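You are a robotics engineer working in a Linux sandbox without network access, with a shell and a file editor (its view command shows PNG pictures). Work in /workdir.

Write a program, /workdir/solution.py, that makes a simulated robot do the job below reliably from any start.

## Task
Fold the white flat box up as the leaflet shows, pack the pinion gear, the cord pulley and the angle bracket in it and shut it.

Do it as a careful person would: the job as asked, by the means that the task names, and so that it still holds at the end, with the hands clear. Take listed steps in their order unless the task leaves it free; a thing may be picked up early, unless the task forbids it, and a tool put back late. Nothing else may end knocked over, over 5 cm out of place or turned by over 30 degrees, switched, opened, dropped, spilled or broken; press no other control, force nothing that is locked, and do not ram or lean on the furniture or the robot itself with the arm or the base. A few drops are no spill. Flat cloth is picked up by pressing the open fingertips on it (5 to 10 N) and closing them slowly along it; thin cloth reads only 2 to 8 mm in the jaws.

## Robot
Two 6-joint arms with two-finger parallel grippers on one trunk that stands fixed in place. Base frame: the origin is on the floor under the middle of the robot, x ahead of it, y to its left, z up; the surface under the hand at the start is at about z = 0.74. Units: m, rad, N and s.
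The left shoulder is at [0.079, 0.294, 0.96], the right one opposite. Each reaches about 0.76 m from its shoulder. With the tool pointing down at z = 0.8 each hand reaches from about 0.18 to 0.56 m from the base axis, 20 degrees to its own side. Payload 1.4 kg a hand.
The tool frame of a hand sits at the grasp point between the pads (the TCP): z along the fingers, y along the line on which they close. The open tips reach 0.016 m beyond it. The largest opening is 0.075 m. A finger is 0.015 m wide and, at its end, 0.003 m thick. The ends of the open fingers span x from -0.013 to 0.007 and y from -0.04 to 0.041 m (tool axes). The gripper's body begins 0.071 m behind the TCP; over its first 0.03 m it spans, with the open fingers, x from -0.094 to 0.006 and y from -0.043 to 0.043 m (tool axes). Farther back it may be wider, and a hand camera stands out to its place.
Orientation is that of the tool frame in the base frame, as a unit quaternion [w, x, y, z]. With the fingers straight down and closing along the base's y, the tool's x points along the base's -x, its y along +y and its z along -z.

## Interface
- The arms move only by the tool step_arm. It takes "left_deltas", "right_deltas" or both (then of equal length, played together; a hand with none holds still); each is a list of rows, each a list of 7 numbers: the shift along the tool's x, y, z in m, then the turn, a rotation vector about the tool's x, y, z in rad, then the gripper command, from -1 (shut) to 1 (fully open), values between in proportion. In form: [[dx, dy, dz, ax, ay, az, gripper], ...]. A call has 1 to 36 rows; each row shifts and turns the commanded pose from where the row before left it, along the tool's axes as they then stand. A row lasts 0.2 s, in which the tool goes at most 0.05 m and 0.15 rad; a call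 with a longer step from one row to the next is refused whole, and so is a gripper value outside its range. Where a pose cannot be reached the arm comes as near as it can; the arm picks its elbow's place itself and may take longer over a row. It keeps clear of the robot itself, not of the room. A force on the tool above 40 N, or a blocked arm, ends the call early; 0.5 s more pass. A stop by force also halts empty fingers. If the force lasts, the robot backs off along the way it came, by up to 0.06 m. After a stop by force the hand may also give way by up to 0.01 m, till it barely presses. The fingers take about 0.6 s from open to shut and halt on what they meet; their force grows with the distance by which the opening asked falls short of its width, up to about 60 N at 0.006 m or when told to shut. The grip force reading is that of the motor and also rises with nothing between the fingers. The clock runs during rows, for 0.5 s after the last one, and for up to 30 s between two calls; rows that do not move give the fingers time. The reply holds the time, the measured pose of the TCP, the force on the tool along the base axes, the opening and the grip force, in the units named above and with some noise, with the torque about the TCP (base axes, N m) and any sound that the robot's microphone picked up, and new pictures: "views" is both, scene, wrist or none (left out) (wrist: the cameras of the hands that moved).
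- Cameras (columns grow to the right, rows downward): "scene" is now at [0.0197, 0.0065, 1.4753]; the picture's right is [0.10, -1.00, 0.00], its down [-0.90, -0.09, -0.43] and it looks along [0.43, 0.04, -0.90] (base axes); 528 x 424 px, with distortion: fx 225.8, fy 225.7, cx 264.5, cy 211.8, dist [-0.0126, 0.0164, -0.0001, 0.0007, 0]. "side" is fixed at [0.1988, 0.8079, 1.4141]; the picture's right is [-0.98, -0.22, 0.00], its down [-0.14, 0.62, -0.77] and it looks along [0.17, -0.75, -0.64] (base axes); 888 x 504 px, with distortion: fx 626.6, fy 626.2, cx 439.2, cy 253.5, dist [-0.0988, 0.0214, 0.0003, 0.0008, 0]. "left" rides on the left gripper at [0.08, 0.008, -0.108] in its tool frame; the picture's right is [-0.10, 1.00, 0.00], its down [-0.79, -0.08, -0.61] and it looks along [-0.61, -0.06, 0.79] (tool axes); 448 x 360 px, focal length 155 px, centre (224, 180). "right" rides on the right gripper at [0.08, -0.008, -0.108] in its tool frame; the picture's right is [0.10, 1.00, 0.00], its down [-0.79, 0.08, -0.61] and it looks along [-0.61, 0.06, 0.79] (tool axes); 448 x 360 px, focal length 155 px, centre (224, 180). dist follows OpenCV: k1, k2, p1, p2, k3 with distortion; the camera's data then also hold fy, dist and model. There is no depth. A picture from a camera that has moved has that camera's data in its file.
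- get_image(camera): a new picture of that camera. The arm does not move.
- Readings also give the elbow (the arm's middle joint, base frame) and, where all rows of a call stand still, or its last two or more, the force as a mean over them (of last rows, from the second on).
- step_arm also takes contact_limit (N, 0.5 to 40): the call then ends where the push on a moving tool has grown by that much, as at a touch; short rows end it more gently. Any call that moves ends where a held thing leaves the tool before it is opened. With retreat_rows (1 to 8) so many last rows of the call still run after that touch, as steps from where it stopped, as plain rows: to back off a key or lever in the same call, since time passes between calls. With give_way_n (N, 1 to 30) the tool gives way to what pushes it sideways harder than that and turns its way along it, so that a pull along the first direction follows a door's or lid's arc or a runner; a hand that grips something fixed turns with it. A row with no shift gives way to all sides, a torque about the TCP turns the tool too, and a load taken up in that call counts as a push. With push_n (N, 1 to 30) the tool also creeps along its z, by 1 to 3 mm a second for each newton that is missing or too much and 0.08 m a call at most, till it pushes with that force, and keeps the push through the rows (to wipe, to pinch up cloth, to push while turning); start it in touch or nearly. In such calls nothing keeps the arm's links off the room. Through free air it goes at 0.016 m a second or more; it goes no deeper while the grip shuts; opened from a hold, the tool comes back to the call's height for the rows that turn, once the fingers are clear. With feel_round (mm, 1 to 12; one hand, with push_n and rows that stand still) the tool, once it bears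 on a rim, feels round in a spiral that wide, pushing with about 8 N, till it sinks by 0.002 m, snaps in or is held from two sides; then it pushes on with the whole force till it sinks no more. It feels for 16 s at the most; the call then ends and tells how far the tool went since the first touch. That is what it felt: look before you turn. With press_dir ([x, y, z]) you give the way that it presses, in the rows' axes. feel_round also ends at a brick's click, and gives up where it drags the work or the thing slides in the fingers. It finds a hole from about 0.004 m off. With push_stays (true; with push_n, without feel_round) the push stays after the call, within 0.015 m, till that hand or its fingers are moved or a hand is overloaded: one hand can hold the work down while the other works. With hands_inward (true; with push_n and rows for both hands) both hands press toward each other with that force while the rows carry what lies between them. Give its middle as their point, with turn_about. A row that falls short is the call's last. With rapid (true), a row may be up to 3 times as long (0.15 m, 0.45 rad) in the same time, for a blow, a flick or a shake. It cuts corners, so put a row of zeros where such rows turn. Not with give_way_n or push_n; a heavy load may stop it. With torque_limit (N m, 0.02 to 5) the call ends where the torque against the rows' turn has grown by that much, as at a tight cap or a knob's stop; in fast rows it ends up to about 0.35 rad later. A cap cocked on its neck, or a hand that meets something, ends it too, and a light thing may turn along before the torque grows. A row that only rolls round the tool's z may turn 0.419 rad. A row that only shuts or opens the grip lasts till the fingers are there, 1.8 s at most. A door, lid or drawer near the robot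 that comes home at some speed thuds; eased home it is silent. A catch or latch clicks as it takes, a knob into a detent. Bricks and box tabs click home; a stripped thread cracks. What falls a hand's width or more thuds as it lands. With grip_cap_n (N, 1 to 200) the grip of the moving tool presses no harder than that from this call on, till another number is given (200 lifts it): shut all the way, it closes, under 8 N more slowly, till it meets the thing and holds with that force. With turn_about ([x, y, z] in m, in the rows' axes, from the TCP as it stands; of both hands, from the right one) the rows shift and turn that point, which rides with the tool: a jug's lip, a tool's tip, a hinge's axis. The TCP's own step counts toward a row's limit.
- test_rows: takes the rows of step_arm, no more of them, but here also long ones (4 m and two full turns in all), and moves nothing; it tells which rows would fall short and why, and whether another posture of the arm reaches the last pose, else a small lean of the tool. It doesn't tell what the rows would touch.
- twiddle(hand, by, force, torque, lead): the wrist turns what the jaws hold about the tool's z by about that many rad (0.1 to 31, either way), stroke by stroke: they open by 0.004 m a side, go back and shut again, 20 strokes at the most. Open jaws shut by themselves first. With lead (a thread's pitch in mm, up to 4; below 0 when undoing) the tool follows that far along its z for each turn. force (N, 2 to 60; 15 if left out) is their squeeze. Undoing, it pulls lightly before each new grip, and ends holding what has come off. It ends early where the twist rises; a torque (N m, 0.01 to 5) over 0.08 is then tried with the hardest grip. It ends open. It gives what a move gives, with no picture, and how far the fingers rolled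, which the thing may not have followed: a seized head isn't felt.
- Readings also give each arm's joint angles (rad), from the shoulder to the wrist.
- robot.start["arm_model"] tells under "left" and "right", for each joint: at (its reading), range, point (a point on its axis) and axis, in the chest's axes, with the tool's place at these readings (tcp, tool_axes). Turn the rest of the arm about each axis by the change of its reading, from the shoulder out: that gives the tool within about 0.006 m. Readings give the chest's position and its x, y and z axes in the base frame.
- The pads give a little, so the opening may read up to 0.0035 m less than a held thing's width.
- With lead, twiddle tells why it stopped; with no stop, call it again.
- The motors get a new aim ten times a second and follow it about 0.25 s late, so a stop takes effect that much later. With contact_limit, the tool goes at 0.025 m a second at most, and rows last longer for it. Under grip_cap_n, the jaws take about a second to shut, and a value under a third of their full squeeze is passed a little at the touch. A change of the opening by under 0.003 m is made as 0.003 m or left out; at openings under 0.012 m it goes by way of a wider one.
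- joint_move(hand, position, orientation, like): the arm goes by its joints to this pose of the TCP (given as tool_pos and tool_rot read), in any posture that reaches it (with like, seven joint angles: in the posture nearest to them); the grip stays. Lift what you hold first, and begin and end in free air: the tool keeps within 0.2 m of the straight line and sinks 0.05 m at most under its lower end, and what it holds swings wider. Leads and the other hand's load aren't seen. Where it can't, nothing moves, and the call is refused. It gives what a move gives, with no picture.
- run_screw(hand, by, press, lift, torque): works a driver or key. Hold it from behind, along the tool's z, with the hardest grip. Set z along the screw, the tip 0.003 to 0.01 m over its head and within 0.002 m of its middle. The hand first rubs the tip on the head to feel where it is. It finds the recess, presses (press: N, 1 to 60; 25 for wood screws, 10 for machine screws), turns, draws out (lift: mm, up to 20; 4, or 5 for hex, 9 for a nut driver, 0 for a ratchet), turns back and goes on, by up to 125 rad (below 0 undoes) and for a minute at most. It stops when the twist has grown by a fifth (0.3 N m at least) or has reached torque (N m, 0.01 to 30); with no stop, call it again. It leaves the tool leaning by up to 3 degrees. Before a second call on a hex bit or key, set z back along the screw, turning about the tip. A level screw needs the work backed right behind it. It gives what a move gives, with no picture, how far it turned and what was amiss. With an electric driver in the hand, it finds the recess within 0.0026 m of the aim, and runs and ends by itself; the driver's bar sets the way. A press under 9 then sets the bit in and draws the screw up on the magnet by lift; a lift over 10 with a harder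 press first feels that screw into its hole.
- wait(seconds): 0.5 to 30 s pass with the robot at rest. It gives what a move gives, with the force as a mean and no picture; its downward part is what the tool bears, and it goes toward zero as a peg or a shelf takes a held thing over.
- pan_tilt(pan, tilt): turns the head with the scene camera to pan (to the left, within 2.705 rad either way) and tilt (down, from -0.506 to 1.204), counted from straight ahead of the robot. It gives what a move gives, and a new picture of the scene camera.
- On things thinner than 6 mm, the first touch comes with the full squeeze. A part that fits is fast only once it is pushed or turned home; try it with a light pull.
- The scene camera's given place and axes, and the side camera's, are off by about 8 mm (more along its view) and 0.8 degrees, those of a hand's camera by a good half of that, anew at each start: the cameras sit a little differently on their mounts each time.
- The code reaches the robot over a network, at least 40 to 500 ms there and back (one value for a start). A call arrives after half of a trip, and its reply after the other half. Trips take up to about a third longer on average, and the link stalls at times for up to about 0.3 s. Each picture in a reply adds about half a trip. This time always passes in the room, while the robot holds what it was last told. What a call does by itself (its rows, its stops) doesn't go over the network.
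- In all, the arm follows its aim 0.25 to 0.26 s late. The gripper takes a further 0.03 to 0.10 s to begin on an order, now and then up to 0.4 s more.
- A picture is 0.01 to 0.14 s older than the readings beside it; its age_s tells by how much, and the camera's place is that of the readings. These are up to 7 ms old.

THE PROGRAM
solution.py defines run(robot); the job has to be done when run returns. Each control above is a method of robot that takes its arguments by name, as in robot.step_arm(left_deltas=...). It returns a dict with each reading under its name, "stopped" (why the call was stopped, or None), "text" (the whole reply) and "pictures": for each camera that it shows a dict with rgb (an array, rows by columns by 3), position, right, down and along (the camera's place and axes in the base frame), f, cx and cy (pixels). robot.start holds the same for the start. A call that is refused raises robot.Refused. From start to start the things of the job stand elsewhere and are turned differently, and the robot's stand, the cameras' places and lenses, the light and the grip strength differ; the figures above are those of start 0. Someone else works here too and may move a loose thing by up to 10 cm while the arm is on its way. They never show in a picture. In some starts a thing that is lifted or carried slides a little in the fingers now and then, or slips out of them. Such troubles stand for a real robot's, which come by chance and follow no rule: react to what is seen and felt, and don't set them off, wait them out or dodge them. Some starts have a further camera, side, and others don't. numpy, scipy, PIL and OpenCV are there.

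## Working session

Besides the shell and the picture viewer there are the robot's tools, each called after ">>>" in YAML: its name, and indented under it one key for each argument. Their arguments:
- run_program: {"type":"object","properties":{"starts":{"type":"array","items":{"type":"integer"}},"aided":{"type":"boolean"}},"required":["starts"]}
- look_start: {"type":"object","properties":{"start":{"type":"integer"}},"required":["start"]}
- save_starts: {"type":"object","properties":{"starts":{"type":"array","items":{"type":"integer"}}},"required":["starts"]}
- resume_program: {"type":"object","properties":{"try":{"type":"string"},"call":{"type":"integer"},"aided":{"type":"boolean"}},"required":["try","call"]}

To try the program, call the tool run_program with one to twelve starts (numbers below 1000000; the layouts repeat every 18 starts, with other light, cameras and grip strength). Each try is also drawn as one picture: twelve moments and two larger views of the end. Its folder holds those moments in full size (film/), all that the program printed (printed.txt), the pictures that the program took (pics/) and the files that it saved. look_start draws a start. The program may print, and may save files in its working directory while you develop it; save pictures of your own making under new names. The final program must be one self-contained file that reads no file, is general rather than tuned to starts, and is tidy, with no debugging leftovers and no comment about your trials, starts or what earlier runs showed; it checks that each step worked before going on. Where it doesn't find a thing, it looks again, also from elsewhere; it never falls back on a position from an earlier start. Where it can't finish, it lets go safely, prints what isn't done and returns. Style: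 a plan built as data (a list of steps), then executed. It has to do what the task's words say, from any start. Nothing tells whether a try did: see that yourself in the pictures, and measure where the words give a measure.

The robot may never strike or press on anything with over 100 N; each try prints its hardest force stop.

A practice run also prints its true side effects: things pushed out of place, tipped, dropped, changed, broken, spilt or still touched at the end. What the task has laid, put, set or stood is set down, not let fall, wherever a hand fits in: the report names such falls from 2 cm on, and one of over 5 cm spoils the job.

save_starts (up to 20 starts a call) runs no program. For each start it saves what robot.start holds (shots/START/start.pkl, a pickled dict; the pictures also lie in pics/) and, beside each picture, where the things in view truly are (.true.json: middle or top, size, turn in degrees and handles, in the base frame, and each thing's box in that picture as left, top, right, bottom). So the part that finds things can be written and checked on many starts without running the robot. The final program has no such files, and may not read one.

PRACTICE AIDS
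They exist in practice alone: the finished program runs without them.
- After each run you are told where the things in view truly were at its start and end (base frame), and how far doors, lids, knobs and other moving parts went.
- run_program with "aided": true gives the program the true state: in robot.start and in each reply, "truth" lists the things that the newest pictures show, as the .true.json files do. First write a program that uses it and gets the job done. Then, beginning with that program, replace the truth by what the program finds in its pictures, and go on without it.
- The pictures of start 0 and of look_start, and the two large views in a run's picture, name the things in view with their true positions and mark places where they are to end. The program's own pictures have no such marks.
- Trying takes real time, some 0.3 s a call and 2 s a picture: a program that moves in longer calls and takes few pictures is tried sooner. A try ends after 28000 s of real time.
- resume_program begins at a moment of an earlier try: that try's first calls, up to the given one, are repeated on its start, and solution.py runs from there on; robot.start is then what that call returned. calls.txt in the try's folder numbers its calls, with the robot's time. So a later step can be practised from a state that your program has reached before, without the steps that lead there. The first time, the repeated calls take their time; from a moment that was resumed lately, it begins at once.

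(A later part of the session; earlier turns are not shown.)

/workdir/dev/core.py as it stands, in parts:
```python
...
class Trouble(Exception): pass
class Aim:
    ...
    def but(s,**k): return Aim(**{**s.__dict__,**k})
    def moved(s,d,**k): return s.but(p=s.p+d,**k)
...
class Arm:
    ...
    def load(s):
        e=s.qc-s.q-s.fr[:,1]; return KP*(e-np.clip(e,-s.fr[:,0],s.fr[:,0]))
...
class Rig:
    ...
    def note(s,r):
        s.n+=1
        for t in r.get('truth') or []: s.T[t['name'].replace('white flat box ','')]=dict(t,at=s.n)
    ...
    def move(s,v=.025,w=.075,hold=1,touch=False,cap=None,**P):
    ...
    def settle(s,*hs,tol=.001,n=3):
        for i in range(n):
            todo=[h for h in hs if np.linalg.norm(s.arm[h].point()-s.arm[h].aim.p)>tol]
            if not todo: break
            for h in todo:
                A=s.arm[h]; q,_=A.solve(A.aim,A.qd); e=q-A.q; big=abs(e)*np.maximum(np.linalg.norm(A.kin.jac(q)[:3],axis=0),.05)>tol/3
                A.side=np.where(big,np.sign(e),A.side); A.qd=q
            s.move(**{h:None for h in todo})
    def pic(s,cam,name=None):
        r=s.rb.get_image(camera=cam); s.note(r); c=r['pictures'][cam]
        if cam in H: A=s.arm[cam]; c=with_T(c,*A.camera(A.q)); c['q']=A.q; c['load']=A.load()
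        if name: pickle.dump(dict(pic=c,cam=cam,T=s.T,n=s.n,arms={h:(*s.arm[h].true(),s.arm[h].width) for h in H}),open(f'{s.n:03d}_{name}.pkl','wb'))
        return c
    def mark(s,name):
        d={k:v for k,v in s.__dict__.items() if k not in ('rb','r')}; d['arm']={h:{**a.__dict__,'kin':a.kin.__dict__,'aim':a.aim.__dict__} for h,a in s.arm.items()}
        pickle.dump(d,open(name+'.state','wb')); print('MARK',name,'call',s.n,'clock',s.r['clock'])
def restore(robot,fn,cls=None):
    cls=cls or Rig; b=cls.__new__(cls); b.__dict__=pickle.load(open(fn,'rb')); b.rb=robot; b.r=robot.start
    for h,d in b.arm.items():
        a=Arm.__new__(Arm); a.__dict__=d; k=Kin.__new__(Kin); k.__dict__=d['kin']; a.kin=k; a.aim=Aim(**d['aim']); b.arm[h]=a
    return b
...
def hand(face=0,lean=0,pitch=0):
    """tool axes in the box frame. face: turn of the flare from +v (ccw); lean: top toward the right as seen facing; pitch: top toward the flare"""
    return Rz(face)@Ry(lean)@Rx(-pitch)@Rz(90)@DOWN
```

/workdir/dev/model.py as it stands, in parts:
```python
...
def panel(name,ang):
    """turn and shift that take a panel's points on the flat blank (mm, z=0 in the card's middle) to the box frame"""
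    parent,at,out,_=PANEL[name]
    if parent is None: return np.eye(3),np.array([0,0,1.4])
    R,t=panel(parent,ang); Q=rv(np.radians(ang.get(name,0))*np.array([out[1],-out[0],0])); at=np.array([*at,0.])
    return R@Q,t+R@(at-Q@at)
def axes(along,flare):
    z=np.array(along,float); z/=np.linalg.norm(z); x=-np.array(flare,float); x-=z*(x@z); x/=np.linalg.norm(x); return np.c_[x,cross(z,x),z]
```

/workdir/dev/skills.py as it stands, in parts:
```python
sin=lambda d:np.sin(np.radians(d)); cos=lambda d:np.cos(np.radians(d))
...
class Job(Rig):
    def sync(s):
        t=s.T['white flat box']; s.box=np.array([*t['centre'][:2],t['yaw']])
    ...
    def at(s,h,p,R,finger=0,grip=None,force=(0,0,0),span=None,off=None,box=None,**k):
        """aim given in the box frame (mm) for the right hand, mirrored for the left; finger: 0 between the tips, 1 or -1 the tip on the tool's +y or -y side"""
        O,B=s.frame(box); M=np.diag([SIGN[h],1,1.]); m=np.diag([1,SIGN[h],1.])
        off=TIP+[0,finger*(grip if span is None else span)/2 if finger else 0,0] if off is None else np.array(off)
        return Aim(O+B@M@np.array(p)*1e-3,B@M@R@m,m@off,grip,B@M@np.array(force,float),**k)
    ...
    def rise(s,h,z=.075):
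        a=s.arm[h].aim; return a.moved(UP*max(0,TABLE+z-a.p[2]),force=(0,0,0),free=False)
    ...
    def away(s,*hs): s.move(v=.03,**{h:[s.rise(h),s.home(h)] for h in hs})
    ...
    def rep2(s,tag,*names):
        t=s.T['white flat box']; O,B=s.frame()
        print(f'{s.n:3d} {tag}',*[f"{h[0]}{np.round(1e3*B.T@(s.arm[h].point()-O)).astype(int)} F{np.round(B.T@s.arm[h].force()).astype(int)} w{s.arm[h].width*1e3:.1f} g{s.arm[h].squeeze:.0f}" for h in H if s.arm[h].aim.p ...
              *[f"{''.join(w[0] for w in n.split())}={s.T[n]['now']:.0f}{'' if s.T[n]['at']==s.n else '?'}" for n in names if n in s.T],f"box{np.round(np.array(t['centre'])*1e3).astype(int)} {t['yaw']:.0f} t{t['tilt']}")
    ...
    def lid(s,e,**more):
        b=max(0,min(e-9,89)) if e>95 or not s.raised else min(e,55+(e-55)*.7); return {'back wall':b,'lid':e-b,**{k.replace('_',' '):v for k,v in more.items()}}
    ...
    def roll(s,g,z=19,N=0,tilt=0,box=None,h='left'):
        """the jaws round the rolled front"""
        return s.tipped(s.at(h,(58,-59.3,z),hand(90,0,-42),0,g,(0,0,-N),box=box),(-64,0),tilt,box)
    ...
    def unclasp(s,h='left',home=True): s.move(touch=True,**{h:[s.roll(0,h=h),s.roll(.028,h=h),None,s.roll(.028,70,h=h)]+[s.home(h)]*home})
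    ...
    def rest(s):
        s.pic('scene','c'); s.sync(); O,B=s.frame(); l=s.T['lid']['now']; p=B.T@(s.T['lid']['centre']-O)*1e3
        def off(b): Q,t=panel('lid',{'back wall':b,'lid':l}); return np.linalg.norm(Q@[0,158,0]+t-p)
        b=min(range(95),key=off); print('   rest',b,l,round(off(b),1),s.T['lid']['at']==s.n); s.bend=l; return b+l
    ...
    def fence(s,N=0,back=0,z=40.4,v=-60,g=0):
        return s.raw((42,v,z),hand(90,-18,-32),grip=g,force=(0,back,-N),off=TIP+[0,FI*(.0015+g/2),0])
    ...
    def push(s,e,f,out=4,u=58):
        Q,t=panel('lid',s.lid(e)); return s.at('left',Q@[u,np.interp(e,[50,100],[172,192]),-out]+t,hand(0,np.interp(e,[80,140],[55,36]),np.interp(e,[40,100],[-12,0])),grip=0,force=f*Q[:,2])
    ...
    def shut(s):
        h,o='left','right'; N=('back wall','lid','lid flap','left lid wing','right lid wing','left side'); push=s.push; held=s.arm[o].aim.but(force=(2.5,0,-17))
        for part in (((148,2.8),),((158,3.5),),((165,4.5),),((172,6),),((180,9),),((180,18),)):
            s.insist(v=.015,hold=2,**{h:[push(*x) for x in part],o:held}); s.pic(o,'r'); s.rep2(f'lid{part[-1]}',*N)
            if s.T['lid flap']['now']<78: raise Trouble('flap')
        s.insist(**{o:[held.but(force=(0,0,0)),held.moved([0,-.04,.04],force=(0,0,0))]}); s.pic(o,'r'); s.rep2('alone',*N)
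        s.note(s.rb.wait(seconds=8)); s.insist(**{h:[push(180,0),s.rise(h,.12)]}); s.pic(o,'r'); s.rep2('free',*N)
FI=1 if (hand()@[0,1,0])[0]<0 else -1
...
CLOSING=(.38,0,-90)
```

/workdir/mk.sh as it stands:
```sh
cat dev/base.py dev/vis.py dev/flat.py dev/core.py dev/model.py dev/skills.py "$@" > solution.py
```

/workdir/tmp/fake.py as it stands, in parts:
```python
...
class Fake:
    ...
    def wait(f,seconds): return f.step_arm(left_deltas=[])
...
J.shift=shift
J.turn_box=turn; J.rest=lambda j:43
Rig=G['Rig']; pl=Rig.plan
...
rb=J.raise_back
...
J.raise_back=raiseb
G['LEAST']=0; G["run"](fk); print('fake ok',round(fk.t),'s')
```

View /workdir/start0/pics/000_side.png

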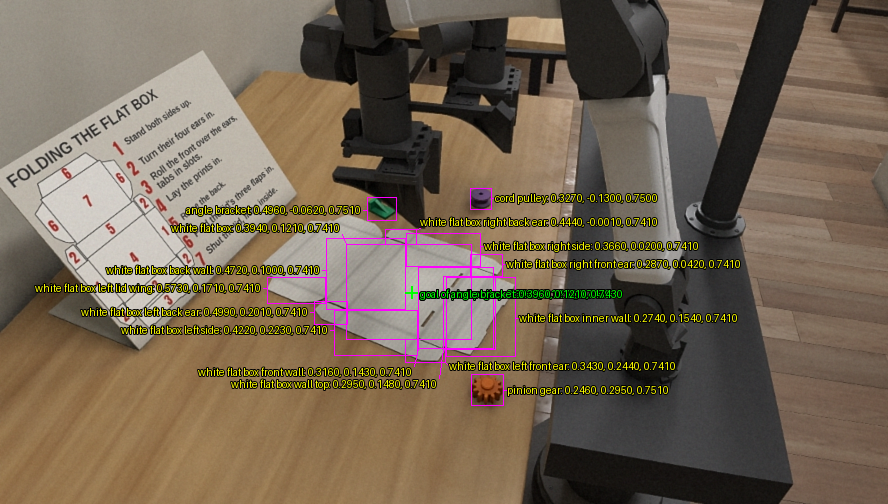

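```bash
cd /workdir && cat runs/046_start5/printed.txt; cat runs/044_start5/printed.txt; ls runs/046_start5; tail -5 runs/046_start5/calls.txt | cut -c1-300
```

```text
   rest 41 0.5 0.8 True
234 held l[-67 162  57] F[ 1  0 -1] w0.0 g41 r[ 42 -61  41] F[ -2   5 -22] w0.0 g42 bw=42 l=0 lf=90 llw=54 rlw=59? ls=90 box[374  -3 741] -90 t0
236 up l[-59  -3 105] F[ 2 -1 -2] w0.0 g41 r[ 42 -58  41] F[ -1   6 -20] w0.0 g42 bw=42? l=48 lf=90 llw=54 rlw=58 ls=90 box[377  -5 741] -92 t0
238 lid(148, 2.8) l[-57  -4  97] F[ 3 -2 -7] w0.0 g41 r[ 41 -60  41] F[ -1   3 -21] w0.0 g41 bw=42? l=49 lf=90 llw=52 rlw=54 ls=90 box[377  -5 741] -92 t0
240 lid(158, 3.5) l[-56  -8  81] F[ 2 -3 -6] w0.0 g41 r[ 41 -60  41] F[ -1   3 -21] w0.0 g41 bw=91 l=59 lf=90 llw=38 rlw=36 ls=90 box[377  -5 741] -92 t0
242 lid(165, 4.5) l[-57 -14  69] F[ 2 -2 -8] w0.0 g41 r[ 41 -60  41] F[ -1   3 -21] w0.0 g41 bw=91 l=68 lf=94 llw=23 rlw=22 ls=90 box[377  -5 741] -92 t0
244 lid(172, 6) l[-57 -18  55] F[ 1 -2 -8] w0.0 g41 r[ 41 -60  41] F[ -1   3 -21] w0.0 g41 bw=91 l=78 lf=98 llw=6 rlw=6 ls=90 box[377  -5 741] -92 t0
246 lid(180, 9) l[-58 -20  39] F[ 0 -1 -9] w0.0 g41 r[ 41 -60  41] F[ -2   3 -21] w0.0 g42 bw=91 l=88 lf=95 llw=-19 rlw=-19 ls=90 box[377  -5 741] -92 t0
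248 lid(180, 18) l[-60 -19  39] F[  1  -1 -18] w0.0 g40 r[ 41 -60  41] F[ -2   3 -21] w0.0 g42 bw=91? l=89 lf=91 llw=-20 rlw=-20 ls=89 box[377  -5 741] -92 t0
250 alone l[-61 -20  39] F[  1  -1 -19] w0.0 g41 r[ 81 -60  81] F[ 1 -1  2] w0.0 g42 bw=91 l=89 lf=91 llw=-20 rlw=-20 ls=89 box[377  -5 741] -92 t0
253 free l[-58 -27 122] F[ 1  0 -1] w0.0 g40 r[ 82 -60  81] F[ 1 -1  2] w0.0 g42 bw=91? l=65 lf=90 llw=-5 rlw=-3 ls=89 box[354  -5 741] -82 t0
   rest 52 53.1 1.0 True
255 end bw=91? l=53 lf=90 box[356  18 741] -75 t0
   rest 42 0.8 1.6 True
   rest 42 0.6 0.8 True
219 up l[-109   64  117] F[ 2  1 -2] w42.8 g0 r[ 57 -59  19] F[ 0  0 -5] w8.6 g54 bw=42? l=5 llw=1 box[364  22 742] -88 t0
220 wing pinched l[-94  75 120] F[ 2  1 -3] w2.2 g54 r[ 57 -59  19] F[-1  0 -6] w8.6 g55 bw=42? l=11 llw=25 box[364  21 742] -88 t0
222 wing turned l[-78 114 122] F[1 0 0] w2.5 g54 r[ 58 -61  20] F[ -6   2 -15] w9.0 g54 bw=54 l=4 llw=102 box[361  23 748] -86 t4
224 wing rest l[-104   95  152] F[0 0 0] w30.2 g0 r[ 57 -60  20] F[-2  1 -8] w8.6 g54 bw=42 l=1 llw=54 box[362  22 744] -87 t2
MARK wings call 224 clock 488.4
   rest 44 0.8 2.5 True
229 up l[-60  18 120] F[ 3 -2 -3] w0.0 g41 r[ 56 -59  20] F[-2  1 -8] w8.6 g54 bw=91 l=31 lf=90 llw=54 rlw=59 ls=90 box[363  22 745] -87 t2
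232 alone l[-61  10 117] F[ 2 -1 -2] w0.0 g42 r[109 -69  62] F[ 1 -1  3] w3.6 g0 bw=51 l=12 lf=90 llw=53 rlw=58 ls=90 box[301 -36 741] -34 t0
MARK alone call 232 clock 499.6
234 lid(148, 2.8) l[-69 -15  83] F[ 3 -2 -4] w0.0 g42 r[ 29 -46  62] F[ 0 -2  3] w3.6 g0 bw=51 l=13 lf=90 llw=53 rlw=58 ls=90 box[ 257 -151  742] -3 t0
   !! 235 ["left hand out of reach, approached as far as the arm can: row 2 (row 2: the arm would meet the robot's body; short by 0.005 m and 0.0 rad)"]
Traceback (most recent call last):
  File "solution.py", line 560, in run
    s.left_wing(); s.mark('wings'); s.close(); s.away(*H); s.rest(); s.rep2('end','back wall','lid','lid flap')
                                    ~~~~~~~^^
  File "solution.py", line 549, in close
    s.unclasp(o,False); s.move(right=s.fence(z=60,v=-66).moved([0,-.06,0])); s.pic(o,'r'); s.rep2('alone',*N); s.mark('alone'); s.sync(); s.shut()
                                                                                                                                          ~~~~~~^^
  File "solution.py", line 553, in shut
    s.insist(v=.015,hold=2,**{h:[push(*x) for x in part]}); s.pic(o,'r'); s.rep2(f'lid{part[-1]}',*N)
    ~~~~~~~~^^^^^^^^^^^^^^^^^^^^^^^^^^^^^^^^^^^^^^^^^^^^^^
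  File "solution.py", line 236, in insist
    if s.move(touch=True,**k): return
       ~~~~~~^^^^^^^^^^^^^^^^
  File "solution.py", line 224, in move
    if 'out of reach' in r['text']: raise Trouble('short')
                                    ^^^^^^^^^^^^^^^^^^^^^^
<run_path>.Trouble: short
227_c.pkl
232_r.pkl
234_r.pkl
236_r.pkl
238_r.pkl
240_r.pkl
242_r.pkl
244_r.pkl
246_r.pkl
248_r.pkl
250_r.pkl
253_r.pkl
255_c.pkl
calls.txt
film
film.png
pics
printed.txt
solution.py
251 523.1 s wait
252 525.7 s step_arm
253 525.8 s get_image
254 529.8 s step_arm
255 529.9 s get_image
```

```bash
cd /workdir && cat > tmp/e2.py <<'E'
class J2(Job):
    def tip(s,h,b,l,w,f=0,down=0,fwd=0,out=0):
        Q,t=panel('right lid wing',{'back wall':b,'lid':l,'right lid wing':w})
        return s.at(h,Q@[99,176,-1.4]+t+[out,0,0],hand(0,50),grip=0,force=(-f,-fwd,-down),off=TIP+[0,FI*.0025,0])
    def prebend(s):
        h,o='left','right'; N=('back wall','lid','lid flap','left lid wing','right lid wing','left side'); push=s.push
        s.move(touch=True,hold=2,right=s.roll(0,N=3,box=CLOSING,h=o)); s.box=np.array(CLOSING); s.unclasp(o,False); e0=s.rest(); s.move(right=[s.fence(z=65),s.fence(z=46)],left=[push(e0,0,26,135).but(free=True),push(e0,0,26)]); s.settle(o); s.pic(o,'r'); s.sync()
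        s.move(touch=True,right=[s.fence(2,z=40),s.fence(10,1),s.fence(17,3)])
        way=[push(e0+12,.6,14),push(75,1.2,9),push(95,1.8),push(110,2.2),push(122,2.3),push(135,2.5)]
        s.move(touch=True,**{h:way,o:[s.fence(17,b) for b in (3.5,4.5,5.5,5.5,5.5,4.5)]}); s.note(s.rb.wait(seconds=8)); s.pic(o,'r'); s.rep2('up',*N)
        s.move(touch=True,**{h:[push(115,1),push(95,0),push(75,0,9),push(75,0,9,140)],o:[s.fence(17,3),s.fence(17,2),s.fence(5,1),s.fence(z=65)]}); s.sync()
    def squeeze(s):
        N=('back wall','lid','lid flap','left lid wing','right lid wing','left side','right side'); e=s.rest(); l=s.bend; b=e-l
        both=lambda *x,**k:{h:s.tip(h,*x,**k) for h in H}
        s.move(**{h:[s.rise(h,.1),s.tip(h,b,l,55,out=45).but(free=True),s.tip(h,b,l,55,out=8)] for h in H}); s.settle(*H); s.pic('right','r'); s.rep2('ready',*N)
        for part in (((b,l,55,0),(b,l,75,3,.5),(b,l,100,5,1)),((b+(88-b)*.5,l+3,100,5,2,.6),(88,30,100,5,2.5,.6)),((90,44,100,5,2.3,.6),),((90,58,100,5,1.5,.4),),((90,67,100,5,1.5,.3),)):
            s.move(touch=True,v=.012,hold=2,**{h:[s.tip(h,*x) for x in part] for h in H}); s.pic('right','r'); s.pic('scene','c'); s.rep2(f'sq{np.round(part[-1],1)}',*N)
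        s.mark('in')
        s.move(touch=True,v=.012,hold=2,**{h:[s.tip(h,90,67,85,1,.5),s.tip(h,90,67,85,out=25)] for h in H}); s.pic('right','r'); s.pic('scene','c'); s.rep2('let go',*N); s.sync()
        s.mark('loose'); s.away(*H); s.pic('scene','c'); s.rep2('away',*N)
def run(robot):
    s=restore(robot,'/workdir/runs/044_start5/wings.state',J2); s.sync()
    s.prebend(); s.mark('bent'); s.squeeze()
E
sh mk.sh tmp/e2.py; sed -i 's/J.rest=lambda j:43/J.rest=lambda j:(setattr(j,"bend",25),43 if j.n<228 else 78)[1]/' tmp/fake.py; python3 tmp/fake.py 5
```

```text
tight at call 229 hands/platform/table/commanded/leaflet [166.  33.  63. 166.  41.] prebend 569
tight at call 230 hands/platform/table/commanded/leaflet [90. 34. 64. 87. 61.] prebend 571
tight at call 233 hands/platform/table/commanded/leaflet [ 97.  30.  64.  93. 140.] prebend 572
fake ok 35 s
```

>>> resume_program:
  try: "044_start5"
  call: 224
  aided: true

```text
start 5: the program ran to its end; ended at 538 s after 39 calls; force stops 0; side effects: none; picture: runs/047_start5/film.png
truly, at the start (base frame, m): white flat box middle [0.326, -0.022, 0.741], turned -68.0 degrees; pinion gear middle [0.318, 0.199, 0.751], turned 121.0 degrees; white flat box inside top [0.327, -0.022, 0.743], turned -68.0 degrees; cord pulley middle [0.202, -0.224, 0.75], turned 76.0 degrees; angle bracket middle [0.3, -0.235, 0.751], turned 76.0 degrees; white flat box left side middle [0.286, 0.075, 0.741], turned to 0.0 degrees (shut 90.0, open 0.0); white flat box left back ear middle [0.361, 0.105, 0.741], turned to 0.0 degrees (shut 90.0, open 0.0); white flat box right front ear middle [0.289, -0.15, 0.741], turned to 0.0 degrees (shut 90.0, open 0.0); white flat box back wall middle [0.401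, 0.008, 0.741], turned to -0.0 degrees (shut 90.0, open 0.0); white flat box left front ear middle [0.21, 0.044, 0.741], turned to 0.0 degrees (shut 90.0, open 0.0); white flat box left lid wing middle [0.438, 0.126, 0.741], turned to 0.0 degrees (shut 90.0, open 0.0); white flat box right side middle [0.365, -0.12, 0.741], turned to 0.0 degrees (shut 90.0, open 0.0); white flat box lid middle [0.472, 0.037, 0.741], turned to -0.0 degrees (shut 90.0, open 0.0); white flat box front wall middle [0.25, -0.053, 0.741], turned to -0.0 degrees (shut 90.0, open 0.0); white flat box wall top middle [0.23, -0.061, 0.741], turned to -0.0 degrees (shut 90.0, open 0.0); white flat box right back ear middle [0.44, -0.089, 0.741], turned to 0.0 degrees (shut 90.0, open 0.0)
truly, at the end (base frame, m): white flat box middle [0.221, 0.001, 0.741], turned -91.0 degrees; pinion gear middle [0.332, 0.37, 0.751], turned 121.0 degrees; white flat box inside top [0.223, 0.001, 0.743], turned -91.0 degrees; cord pulley middle [0.202, -0.224, 0.75], turned 76.0 degrees; angle bracket middle [0.3, -0.235, 0.751], turned 76.0 degrees; white flat box right lid wing middle [0.326, -0.09, 0.824], turned to 58.7 degrees (shut 90.0, open 0.0); white flat box left lid wing middle [0.33, 0.089, 0.824], turned to 53.5 degrees (shut 90.0, open 0.0); white flat box right side middle [0.22, -0.086, 0.76], turned to 89.5 degrees (shut 90.0, open 0.0); white flat box right back ear middle [0.282, -0.066, 0.76], turned to 84.5 degrees (shut 90.0, open 0.0); white flat box left side middle [0.223, 0.087, 0.76], turned to 90.5 degrees (shut 90.0, open 0.0); white flat box left back ear middle [0.282, 0.065, 0.76], turned to 89.0 degrees (shut 90.0, open 0.0); white flat box lid flap middle [0.349, -0.001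, 0.875], turned to 89.7 degrees (shut 90.0, open 0.0); white flat box lid middle [0.337, -0.001, 0.817], turned to 24.5 degrees (shut 90.0, open 0.0); white flat box back wall middle [0.298, -0.001, 0.753], turned to 39.9 degrees (shut 90.0, open 0.0); white flat box wall top middle [0.162, 0.002, 0.779], turned to 87.2 degrees (shut 90.0, open 0.0); white flat box inner wall middle [0.166, 0.002, 0.761], turned to 91.7 degrees (shut 90.0, open 0.0)
truly, parts that move: white flat box left side turns from 90 (shut) to 0 (open) degrees: 0 at the start, 0 to 90.5 on the way, 90.5 at the end; white flat box left back ear turns from 90 (shut) to 0 (open) degrees: 0 at the start, 0 to 90.1 on the way, 89 at the end; white flat box right front ear turns from 90 (shut) to 0 (open) degrees: 0 at the start, 0 to 90.3 on the way, 90.3 at the end; white flat box back wall turns from 90 (shut) to 0 (open) degrees: -0 at the start, -0 to 50.3 on the way, 39.9 at the end; white flat box left front ear turns from 90 (shut) to 0 (open) degrees: 0 at the start, 0 to 0 on the way, 0 at the end; white flat box left lid wing turns from 90 (shut) to 0 (open) degrees: 0 at the start, 0 to 53.9 on the way, 53.5 at the end; white flat box right side turns from 90 (shut) to 0 (open) degrees: 0 at the start, 0 to 89.6 on the way, 89.5 at the end; white flat box lid turns from 90 (shut) to 0 (open) degrees: -0 at the start, -0 to 48.4 on the way, 24.5 at the end
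   rest 41 0.5 0.8 True
236 up l[-60  -4 104] F[ 1 -1 -2] w0.0 g41 r[ 42 -60  42] F[ -3   7 -23] w0.0 g42 bw=42? l=48 lf=90 llw=54 rlw=56 ls=90 box[378  -4 741] -92 t0
MARK bent call 237 clock 515.0
   rest 50 25.7 0.8 True
243 ready l[-101   92  108] F[1 0 0] w0.0 g41 r[102  93 107] F[-1 -1  0] w0.0 g42 bw=50 l=26 lf=90 llw=54 rlw=56 ls=90 rs=90 box[376  -4 741] -91 t0
246 sq[ 50.   25.7 100.    5.    1. ] l[-82  87 106] F[6 0 0] w0.0 g40 r[ 80  89 106] F[-6  0 -2] w0.0 g42 bw=50 l=26 lf=90 llw=54 rlw=59 ls=90 rs=90 box[354  -3 741] -90 t0
249 sq[ 88.   30.  100.    5.    2.5   0.6] l[-82   9  91] F[ 5 -1 -1] w0.0 g41 r[80  8 90] F[-5  0 -2] w0.0 g42 bw=43 l=25 lf=90 llw=54 rlw=59 ls=90 rs=90 box[248   0 749] -91 t7
252 sq[ 90.   44.  100.    5.    2.3   0.6] l[-82  -7  76] F[ 5  0 -1] w0.0 g42 r[80 -8 76] F[-5  0 -2] w0.0 g42 bw=42 l=26 lf=90 llw=54 rlw=59 ls=90 rs=90 box[219   1 760] -92 t18
255 sq[ 90.   58.  100.    5.    1.5   0.4] l[-74 -17  62] F[2 0 1] w0.0 g41 r[ 72 -14  65] F[-1  0  0] w0.0 g42 bw=40 l=24 lf=90 llw=54 rlw=59 ls=90 rs=90 box[221   1 741] -91 t0
258 sq[ 90.   67.  100.    5.    1.5   0.3] l[-73 -18  51] F[2 1 0] w0.0 g41 r[ 72 -17  54] F[-1  0  0] w0.0 g41 bw=40 l=24 lf=90 llw=54 rlw=59 ls=90 rs=90 box[221   1 741] -91 t0
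MARK in call 258 clock 532.9
261 let go l[-110  -16   50] F[-2  0  1] w0.0 g41 r[110 -12  54] F[1 0 1] w0.0 g42 bw=40 l=24 lf=90 llw=54 rlw=59 ls=90 rs=90 box[221   1 741] -91 t0
MARK loose call 261 clock 535.3
263 away bw=40 l=24 lf=90 llw=54 rlw=59 ls=90 rs=90 box[221   1 741] -91 t0
```

```bash
cd /workdir && python3 dev/sheet.py 047 r 3 520 .2 243 252
```

```text
(no output)
```

View /workdir/tmp/a.png

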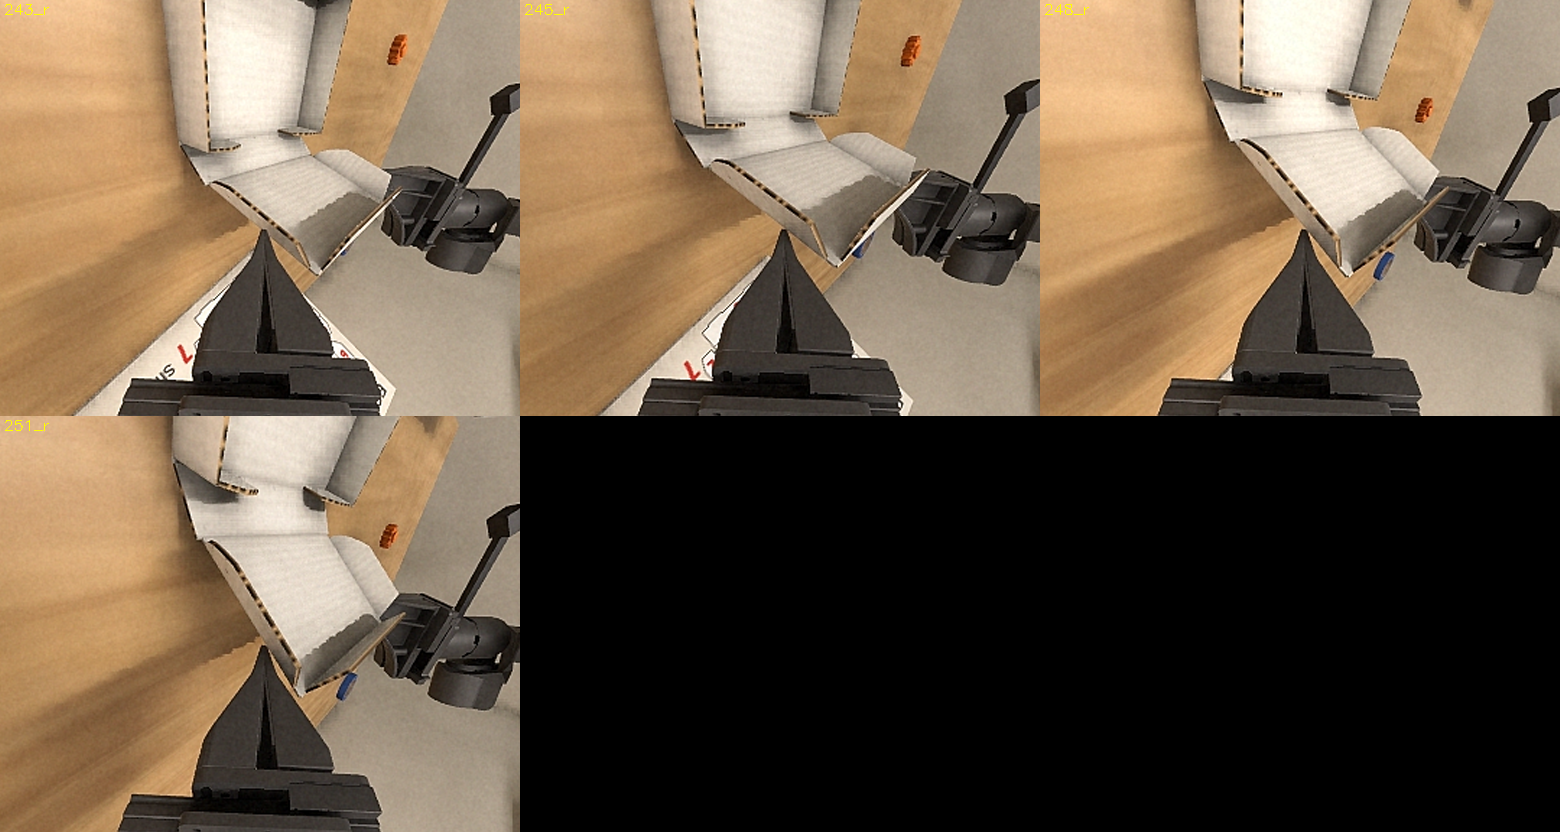

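```bash
cd /workdir
cat > tmp/e2.py <<'E'
class J2(Job):
    def corner(s,h,e,w,P=0,down=0,out=0,slack=0,lift=0,ang=None,fwd=0):
        Q,t=panel('lid',ang or {'back wall':90,'lid':e-90}); th=40; de=np.interp(e,[130,160],[30,10])
        R=panel('lid',{'lid':max(e,130)})[0]@axes((-sin(th)*cos(de),-sin(de),cos(th)*cos(de)),(0,-1,0))
        edge=np.array([82+29*cos(w)+1.4*sin(w)+out,180,29*sin(w)-1.4*cos(w)-lift]); over=8
        g=(edge[2]+lift+over*cos(th)+1.4)/sin(th)+slack; tip=edge+over*np.array([-sin(th),0,cos(th)])
        if P: return s.at(h,Q@tip+t,R,-FI,g*1e-3,(-P,-fwd,-down))
        return s.at(h,Q@(tip-g*np.array([cos(th),0,sin(th)]))+t,R,FI,g*1e-3,(0,-fwd,-down))
    def wings_in(s):
        h,o='left','right'; N=('back wall','lid','lid flap','left lid wing','right lid wing','left side','right side'); c=s.corner
        s.move(touch=True,hold=2,right=s.roll(0,N=3,box=CLOSING,h=o)); s.box=np.array(CLOSING); s.unclasp(o,False); e0=s.rest()
        s.move(right=[s.fence(z=65),s.fence(z=46)],left=[s.push(e0,0,26,135).but(free=True),s.push(e0,0,26)]); s.settle(o); s.pic(o,'r'); s.sync()
        s.move(touch=True,right=[s.fence(2,z=40),s.fence(10,1),s.fence(17,3)]); push=s.push
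        way=[push(e0+12,.6,14),push(75,1.2,9),push(95,1.8),push(110,2.2),push(122,2.3),push(135,2.5)]
        s.move(touch=True,**{h:way,o:[s.fence(17,b) for b in (3.5,4.5,5.5,5.5,5.5,4.5)]}); s.note(s.rb.wait(seconds=4))
        rest={'back wall':50,'lid':24}
        s.move(touch=True,**{h:[push(115,1),push(95,0),push(72,0,14),push(72,0,14,90),c(h,74,55,out=14,lift=14,ang=rest)],o:[s.fence(17,3)]}); s.pic(o,'r'); s.rep2('ready',*N)
        way=[c(h,e,55,out=12,ang=s.lid(e),down=f*cos(180-e),fwd=f*sin(e),lift=3) for e,f in ((85,.8),(100,1.6),(115,2.2))]+[c(h,130,55,0,2.5,12,fwd=1.3),c(h,146,55,0,4,12,fwd=.5)]
        s.move(touch=True,**{h:way,o:[s.fence(17,b) for b in (3.5,4.5,5.5,4.5,3)]}); s.pic(o,'r'); s.rep2('down',*N); s.sync()
        s.move(touch=True,**{o:[s.fence(3),s.fence(z=60),s.fence(z=60).moved([0,-.1,.03]),c(o,146,55,out=14,lift=45).but(free=True),c(o,146,55,out=12,lift=8)]}); s.pic(o,'r'); s.rep2('alone',*N); s.sync()
        s.mark('alone')
        for part in (((146,55,0,1.5,12),(129,55,0,1.3,12)),((129,55,.01,1.5,2),(129,72,2.5,1.6,0,2)),((129,88,3.3,1.7,0,2),(129,102,4,1.7,0,2)),((140,102,4,1.7,0,2),),((152,100,4,2,0,2),)):
            s.move(touch=True,v=.012,hold=2,**{k:[c(k,*x) for x in part] for k in H}); s.pic(o,'r'); s.rep2(f'sq{part[-1]}',*N)
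        s.pic('scene','c'); s.mark('in')
        s.move(touch=True,v=.012,hold=2,**{k:[c(k,152,85,.01,1.5,0,2),c(k,152,70,0,0,12,0,1)] for k in H}); s.pic(o,'r'); s.rep2('let go',*N); s.sync()
        s.move(touch=True,v=.012,hold=2,**{k:[c(k,152,70,0,0,14,0,9)] for k in H}); s.pic(o,'r'); s.rep2('lifted',*N); s.sync(); s.mark('loose')
        s.move(touch=True,**{k:[c(k,152,70,0,0,30,0,60)] for k in H}); s.pic(o,'r'); s.rep2('clear',*N); s.sync()
        if s.T['lid']['now']<40: raise Trouble('open')
        s.move(touch=True,right=[s.fence(z=65).moved([0,-.1,.03],free=True),s.fence(z=65),s.fence(z=46)],left=[push(150,0,40).but(free=True),push(150,0,14)]); s.settle(o)
        s.move(touch=True,right=[s.fence(2,z=40),s.fence(10,1),s.fence(17,3)]); s.shut()
def run(robot):
    s=restore(robot,'/workdir/runs/044_start5/wings.state',J2); s.sync()
    s.wings_in(); s.away(*H); s.rest(); s.rep2('end','back wall','lid','lid flap')
E
sh mk.sh tmp/e2.py; sed -i "s/^G\['LEAST'\]=0;/r2=J.rep2\ndef rep2(j,tag,*a):\n    if tag=='clear': j.T['lid']['now']=60\nJ.rep2=rep2\nG['LEAST']=0;/" tmp/fake.py; python3 tmp/fake.py 5
```

```text
tight at call 229 hands/platform/table/commanded/leaflet [166.  33.  63. 166.  41.] wings_in 574
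tight at call 230 hands/platform/table/commanded/leaflet [90. 34. 64. 87. 61.] wings_in 576
tight at call 232 hands/platform/table/commanded/leaflet [ 97.  33.  64.  93. 105.] wings_in 578
tight at call 234 hands/platform/table/commanded/leaflet [104.  33.  64. 109. 130.] wings_in 580
tight at call 242 hands/platform/table/commanded/leaflet [ 48. 144.  86.  27. 205.] wings_in 584
tight at call 244 hands/platform/table/commanded/leaflet [ 48. 119.  73.  28. 209.] wings_in 584
tight at call 246 hands/platform/table/commanded/leaflet [ 50.  97.  58.  31. 213.] wings_in 584
tight at call 256 hands/platform/table/commanded/leaflet [ 86.  33.  63.  86. 252.] wings_in 591
tight at call 257 hands/platform/table/commanded/leaflet [ 86.  31.  64.  86. 252.] insist 236
tight at call 259 hands/platform/table/commanded/leaflet [ 84.  31.  64.  85. 251.] insist 236
tight at call 261 hands/platform/table/commanded/leaflet [ 83.  31.  64.  82. 249.] insist 236
tight at call 263 hands/platform/table/commanded/leaflet [ 80.  31.  64.  83. 246.] insist 236
tight at call 265 hands/platform/table/commanded/leaflet [ 79.  31.  64.  89. 240.] insist 236
tight at call 267 hands/platform/table/commanded/leaflet [ 79.  31.  64.  94. 240.] insist 236
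fake ok 67 s
```

```bash
cd /workdir && sed -i 's/th=40;/th=46;/' tmp/e2.py && sh mk.sh tmp/e2.py && python3 tmp/fake.py 5 | grep -v insist
```

```text
tight at call 229 hands/platform/table/commanded/leaflet [166.  33.  63. 166.  41.] wings_in 574
tight at call 230 hands/platform/table/commanded/leaflet [90. 34. 64. 87. 61.] wings_in 576
tight at call 232 hands/platform/table/commanded/leaflet [ 97.  33.  64.  93. 108.] wings_in 578
tight at call 234 hands/platform/table/commanded/leaflet [109.  33.  61. 114. 132.] wings_in 580
tight at call 256 hands/platform/table/commanded/leaflet [ 86.  33.  63.  86. 252.] wings_in 591
fake ok 67 s
```

>>> resume_program:
  try: "044_start5"
  call: 224
  aided: true

```text
start 5: the program crashed; ended at 537 s after 34 calls; force stops 0; side effects: none; picture: runs/048_start5/film.png
truly, at the start (base frame, m): white flat box middle [0.326, -0.022, 0.741], turned -68.0 degrees; pinion gear middle [0.318, 0.199, 0.751], turned 121.0 degrees; white flat box inside top [0.327, -0.022, 0.743], turned -68.0 degrees; cord pulley middle [0.202, -0.224, 0.75], turned 76.0 degrees; angle bracket middle [0.3, -0.235, 0.751], turned 76.0 degrees; white flat box left side middle [0.286, 0.075, 0.741], turned to 0.0 degrees (shut 90.0, open 0.0); white flat box left back ear middle [0.361, 0.105, 0.741], turned to 0.0 degrees (shut 90.0, open 0.0); white flat box right front ear middle [0.289, -0.15, 0.741], turned to 0.0 degrees (shut 90.0, open 0.0); white flat box back wall middle [0.401, 0.008, 0.741], turned to -0.0 degrees (shut 90.0, open 0.0); white flat box left front ear middle [0.21, 0.044, 0.741], turned to 0.0 degrees (shut 90.0, open 0.0); white flat box left lid wing middle [0.438, 0.126, 0.741], turned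 to 0.0 degrees (shut 90.0, open 0.0); white flat box right side middle [0.365, -0.12, 0.741], turned to 0.0 degrees (shut 90.0, open 0.0); white flat box lid middle [0.472, 0.037, 0.741], turned to -0.0 degrees (shut 90.0, open 0.0); white flat box front wall middle [0.25, -0.053, 0.741], turned to -0.0 degrees (shut 90.0, open 0.0); white flat box wall top middle [0.23, -0.061, 0.741], turned to -0.0 degrees (shut 90.0, open 0.0); white flat box right back ear middle [0.44, -0.089, 0.741], turned to 0.0 degrees (shut 90.0, open 0.0)
truly, at the end (base frame, m): white flat box middle [0.299, -0.04, 0.741], turned -93.0 degrees; pinion gear middle [0.332, 0.37, 0.751], turned 121.0 degrees; white flat box inside top [0.301, -0.04, 0.743], turned -93.0 degrees; cord pulley middle [0.202, -0.224, 0.75], turned 76.0 degrees; angle bracket middle [0.3, -0.235, 0.751], turned 76.0 degrees; white flat box right side middle [0.294, -0.127, 0.76], turned to 89.3 degrees (shut 90.0, open 0.0); white flat box left side middle [0.304, 0.046, 0.76], turned to 90.5 degrees (shut 90.0, open 0.0); white flat box right lid wing middle [0.418, -0.136, 0.818], turned to 58.6 degrees (shut 90.0, open 0.0); white flat box left lid wing middle [0.429, 0.042, 0.817], turned to 53.5 degrees (shut 90.0, open 0.0); white flat box right back ear middle [0.356, -0.109, 0.76], turned to 84.9 degrees (shut 90.0, open 0.0); white flat box left back ear middle [0.362, 0.021, 0.76], turned to 89.1 degrees (shut 90.0, open 0.0); white flat box wall top middle [0.24, -0.037, 0.779], turned to 87.4 degrees (shut 90.0, open 0.0); white flat box inner wall middle [0.244, -0.037, 0.761], turned to 91.5 degrees (shut 90.0, open 0.0); white flat box back wall middle [0.375, -0.045, 0.755], turned to 44.3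 degrees (shut 90.0, open 0.0); white flat box lid middle [0.429, -0.048, 0.808], turned to 0.1 degrees (shut 90.0, open 0.0); white flat box front wall middle [0.236, -0.037, 0.76], turned to 89.2 degrees (shut 90.0, open 0.0)
truly, parts that move: white flat box left side turns from 90 (shut) to 0 (open) degrees: 0 at the start, 0 to 90.5 on the way, 90.5 at the end; white flat box left back ear turns from 90 (shut) to 0 (open) degrees: 0 at the start, 0 to 89.5 on the way, 89.1 at the end; white flat box right front ear turns from 90 (shut) to 0 (open) degrees: 0 at the start, 0 to 0 on the way, 0 at the end; white flat box back wall turns from 90 (shut) to 0 (open) degrees: -0 at the start, -0 to 46.7 on the way, 44.3 at the end; white flat box left front ear turns from 90 (shut) to 0 (open) degrees: 0 at the start, 0 to 0 on the way, 0 at the end; white flat box left lid wing turns from 90 (shut) to 0 (open) degrees: 0 at the start, 0 to 53.5 on the way, 53.5 at the end; white flat box right side turns from 90 (shut) to 0 (open) degrees: 0 at the start, 0 to 89.6 on the way, 89.3 at the end; white flat box lid turns from 90 (shut) to 0 (open) degrees: -0 at the start, -0.3 to 6.2 on the way, 0.1 at the end
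   rest 42 0.5 1.0 True
237 ready l[-80 122 103] F[ 1  0 -1] w42.1 g0 r[ 82 -93   5] F[ 1  1 -8] w0.0 g41 bw=47 l=1 lf=90 llw=54 rlw=59? ls=90 rs=89 box[313 -28 741] -90 t0
239 down l[-87  -6  68] F[ 0 -1  0] w42.1 g0 r[ 83 -93   5] F[ 1  1 -8] w0.0 g41 bw=47 l=1 lf=90? llw=54 rlw=59 ls=90 rs=89 box[313 -28 741] -90 t0
241 alone l[-113   53   67] F[0 0 0] w42.1 g0 r[79  2 91] F[-2  0 -1] w42.1 g0 bw=44 l=0 lf=90? llw=54 rlw=59 ls=90 rs=89 box[299 -40 741] -93 t0
MARK alone call 241 clock 522.4
243 sq(129, 55, 0, 1.3, 12) l[-81  12  96] F[ 0  0 -1] w42.1 g0 r[79 14 99] F[ 0 -1 -1] w42.1 g0 bw=44 l=0 lf=90? llw=54 rlw=59 ls=90 rs=89 box[299 -40 741] -93 t0
245 sq(129, 72, 2.5, 1.6, 0, 2) l[-84 -10  77] F[1 0 0] w49.0 g0 r[ 84 -10  81] F[-2  0 -1] w49.0 g0 bw=44 l=0 lf=90? llw=54 rlw=59 ls=90 rs=89 box[299 -40 741] -93 t0
247 sq(129, 102, 4, 1.7, 0, 2) l[-65 -10  79] F[ 2  0 -1] w51.8 g0 r[ 65 -11  82] F[-2  0 -1] w51.8 g0 bw=44 l=0 lf=90? llw=54 rlw=59 ls=90 rs=89 box[299 -40 741] -93 t0
249 sq(140, 102, 4, 1.7, 0, 2) l[-63 -17  68] F[ 1  0 -2] w51.8 g0 r[ 64 -16  66] F[-1  0  0] w51.8 g0 bw=44 l=0 lf=90? llw=54 rlw=59 ls=90 rs=89 box[299 -40 741] -93 t0
251 sq(152, 100, 4, 2, 0, 2) l[-65 -21  48] F[ 1 -1 -2] w51.8 g0 r[ 66 -21  47] F[0 0 0] w51.8 g0 bw=44 l=0 lf=90? llw=54 rlw=59 ls=90 rs=89 box[299 -40 741] -93 t0
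MARK in call 252 clock 531.9
254 let go l[-67  -8  79] F[-2 -1  1] w46.1 g0 r[67 -5 79] F[1 0 1] w46.1 g0 bw=44 l=0 lf=90? llw=54 rlw=59 ls=90 rs=89 box[299 -40 741] -93 t0
256 lifted l[-69  -5  86] F[-2 -1  1] w46.1 g0 r[69 -1 85] F[ 1 -1  1] w46.1 g0 bw=44 l=0 lf=90? llw=54 rlw=59 ls=90 rs=89 box[299 -40 741] -93 t0
MARK loose call 256 clock 535.8
258 clear l[-85  20 131] F[-2 -1  1] w46.1 g0 r[ 85  22 131] F[1 0 1] w46.1 g0 bw=44 l=0 lf=90? llw=54 rlw=59 ls=90 rs=89 box[299 -40 741] -93 t0
Traceback (most recent call last):
  File "solution.py", line 594, in run
    s.wings_in(); s.away(*H); s.rest(); s.rep2('end','back wall','lid','lid flap')
    ~~~~~~~~~~^^
  File "solution.py", line 589, in wings_in
    if s.T['lid']['now']<40: raise Trouble('open')
                             ^^^^^^^^^^^^^^^^^^^^^
<run_path>.Trouble: open
```

```bash
cd /workdir && ls runs/048_start5 runs/047_start5 | tr '\n' ' '; python3 - <<'E'
import pickle,glob
for r in ('046','047','048'):
  for f in sorted(glob.glob(f'/workdir/runs/{r}_start5/23[0-9]_r.pkl'))[:1]:
    d=pickle.load(open(f,'rb')); print(f,d['T']['white flat box']['centre'],d['T']['white flat box']['yaw'],d['T']['white flat box']['at'],d['arms']['right'][0],d['arms']['left'][0])
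E
python3 dev/sheet.py 04[78] r 2 600 .2 228 237
```

```text
runs/047_start5: 227_c.pkl 232_r.pkl 236_r.pkl 238_c.pkl 243_r.pkl 245_r.pkl 246_c.pkl 248_r.pkl 249_c.pkl 251_r.pkl 252_c.pkl 254_r.pkl 255_c.pkl 257_r.pkl 258_c.pkl 260_r.pkl 261_c.pkl 263_c.pkl bent.state calls.txt film film.png in.state loose.state pics printed.txt solution.py  runs/048_start5: 227_c.pkl 232_r.pkl 237_r.pkl 239_r.pkl 241_r.pkl 243_r.pkl 245_r.pkl 247_r.pkl 249_r.pkl 251_r.pkl 252_c.pkl 254_r.pkl 256_r.pkl 258_r.pkl alone.state calls.txt film film.png in.state loose.state pics printed.txt solution.py /workdir/runs/046_start5/232_r.pkl [0.374, -0.003, 0.741] -90.0 232 [ 0.3144671  -0.05014049  0.80043723] [0.53237294 0.0774148  0.80586982]
/workdir/runs/047_start5/232_r.pkl [0.375, -0.002, 0.741] -90.0 232 [ 0.3126365  -0.05173023  0.79865525] [0.53410488 0.07755438 0.80614858]
/workdir/runs/048_start5/232_r.pkl [0.372, -0.002, 0.741] -91.0 232 [ 0.31413649 -0.04875397  0.79914785] [0.53296299 0.07595458 0.80771324]
```

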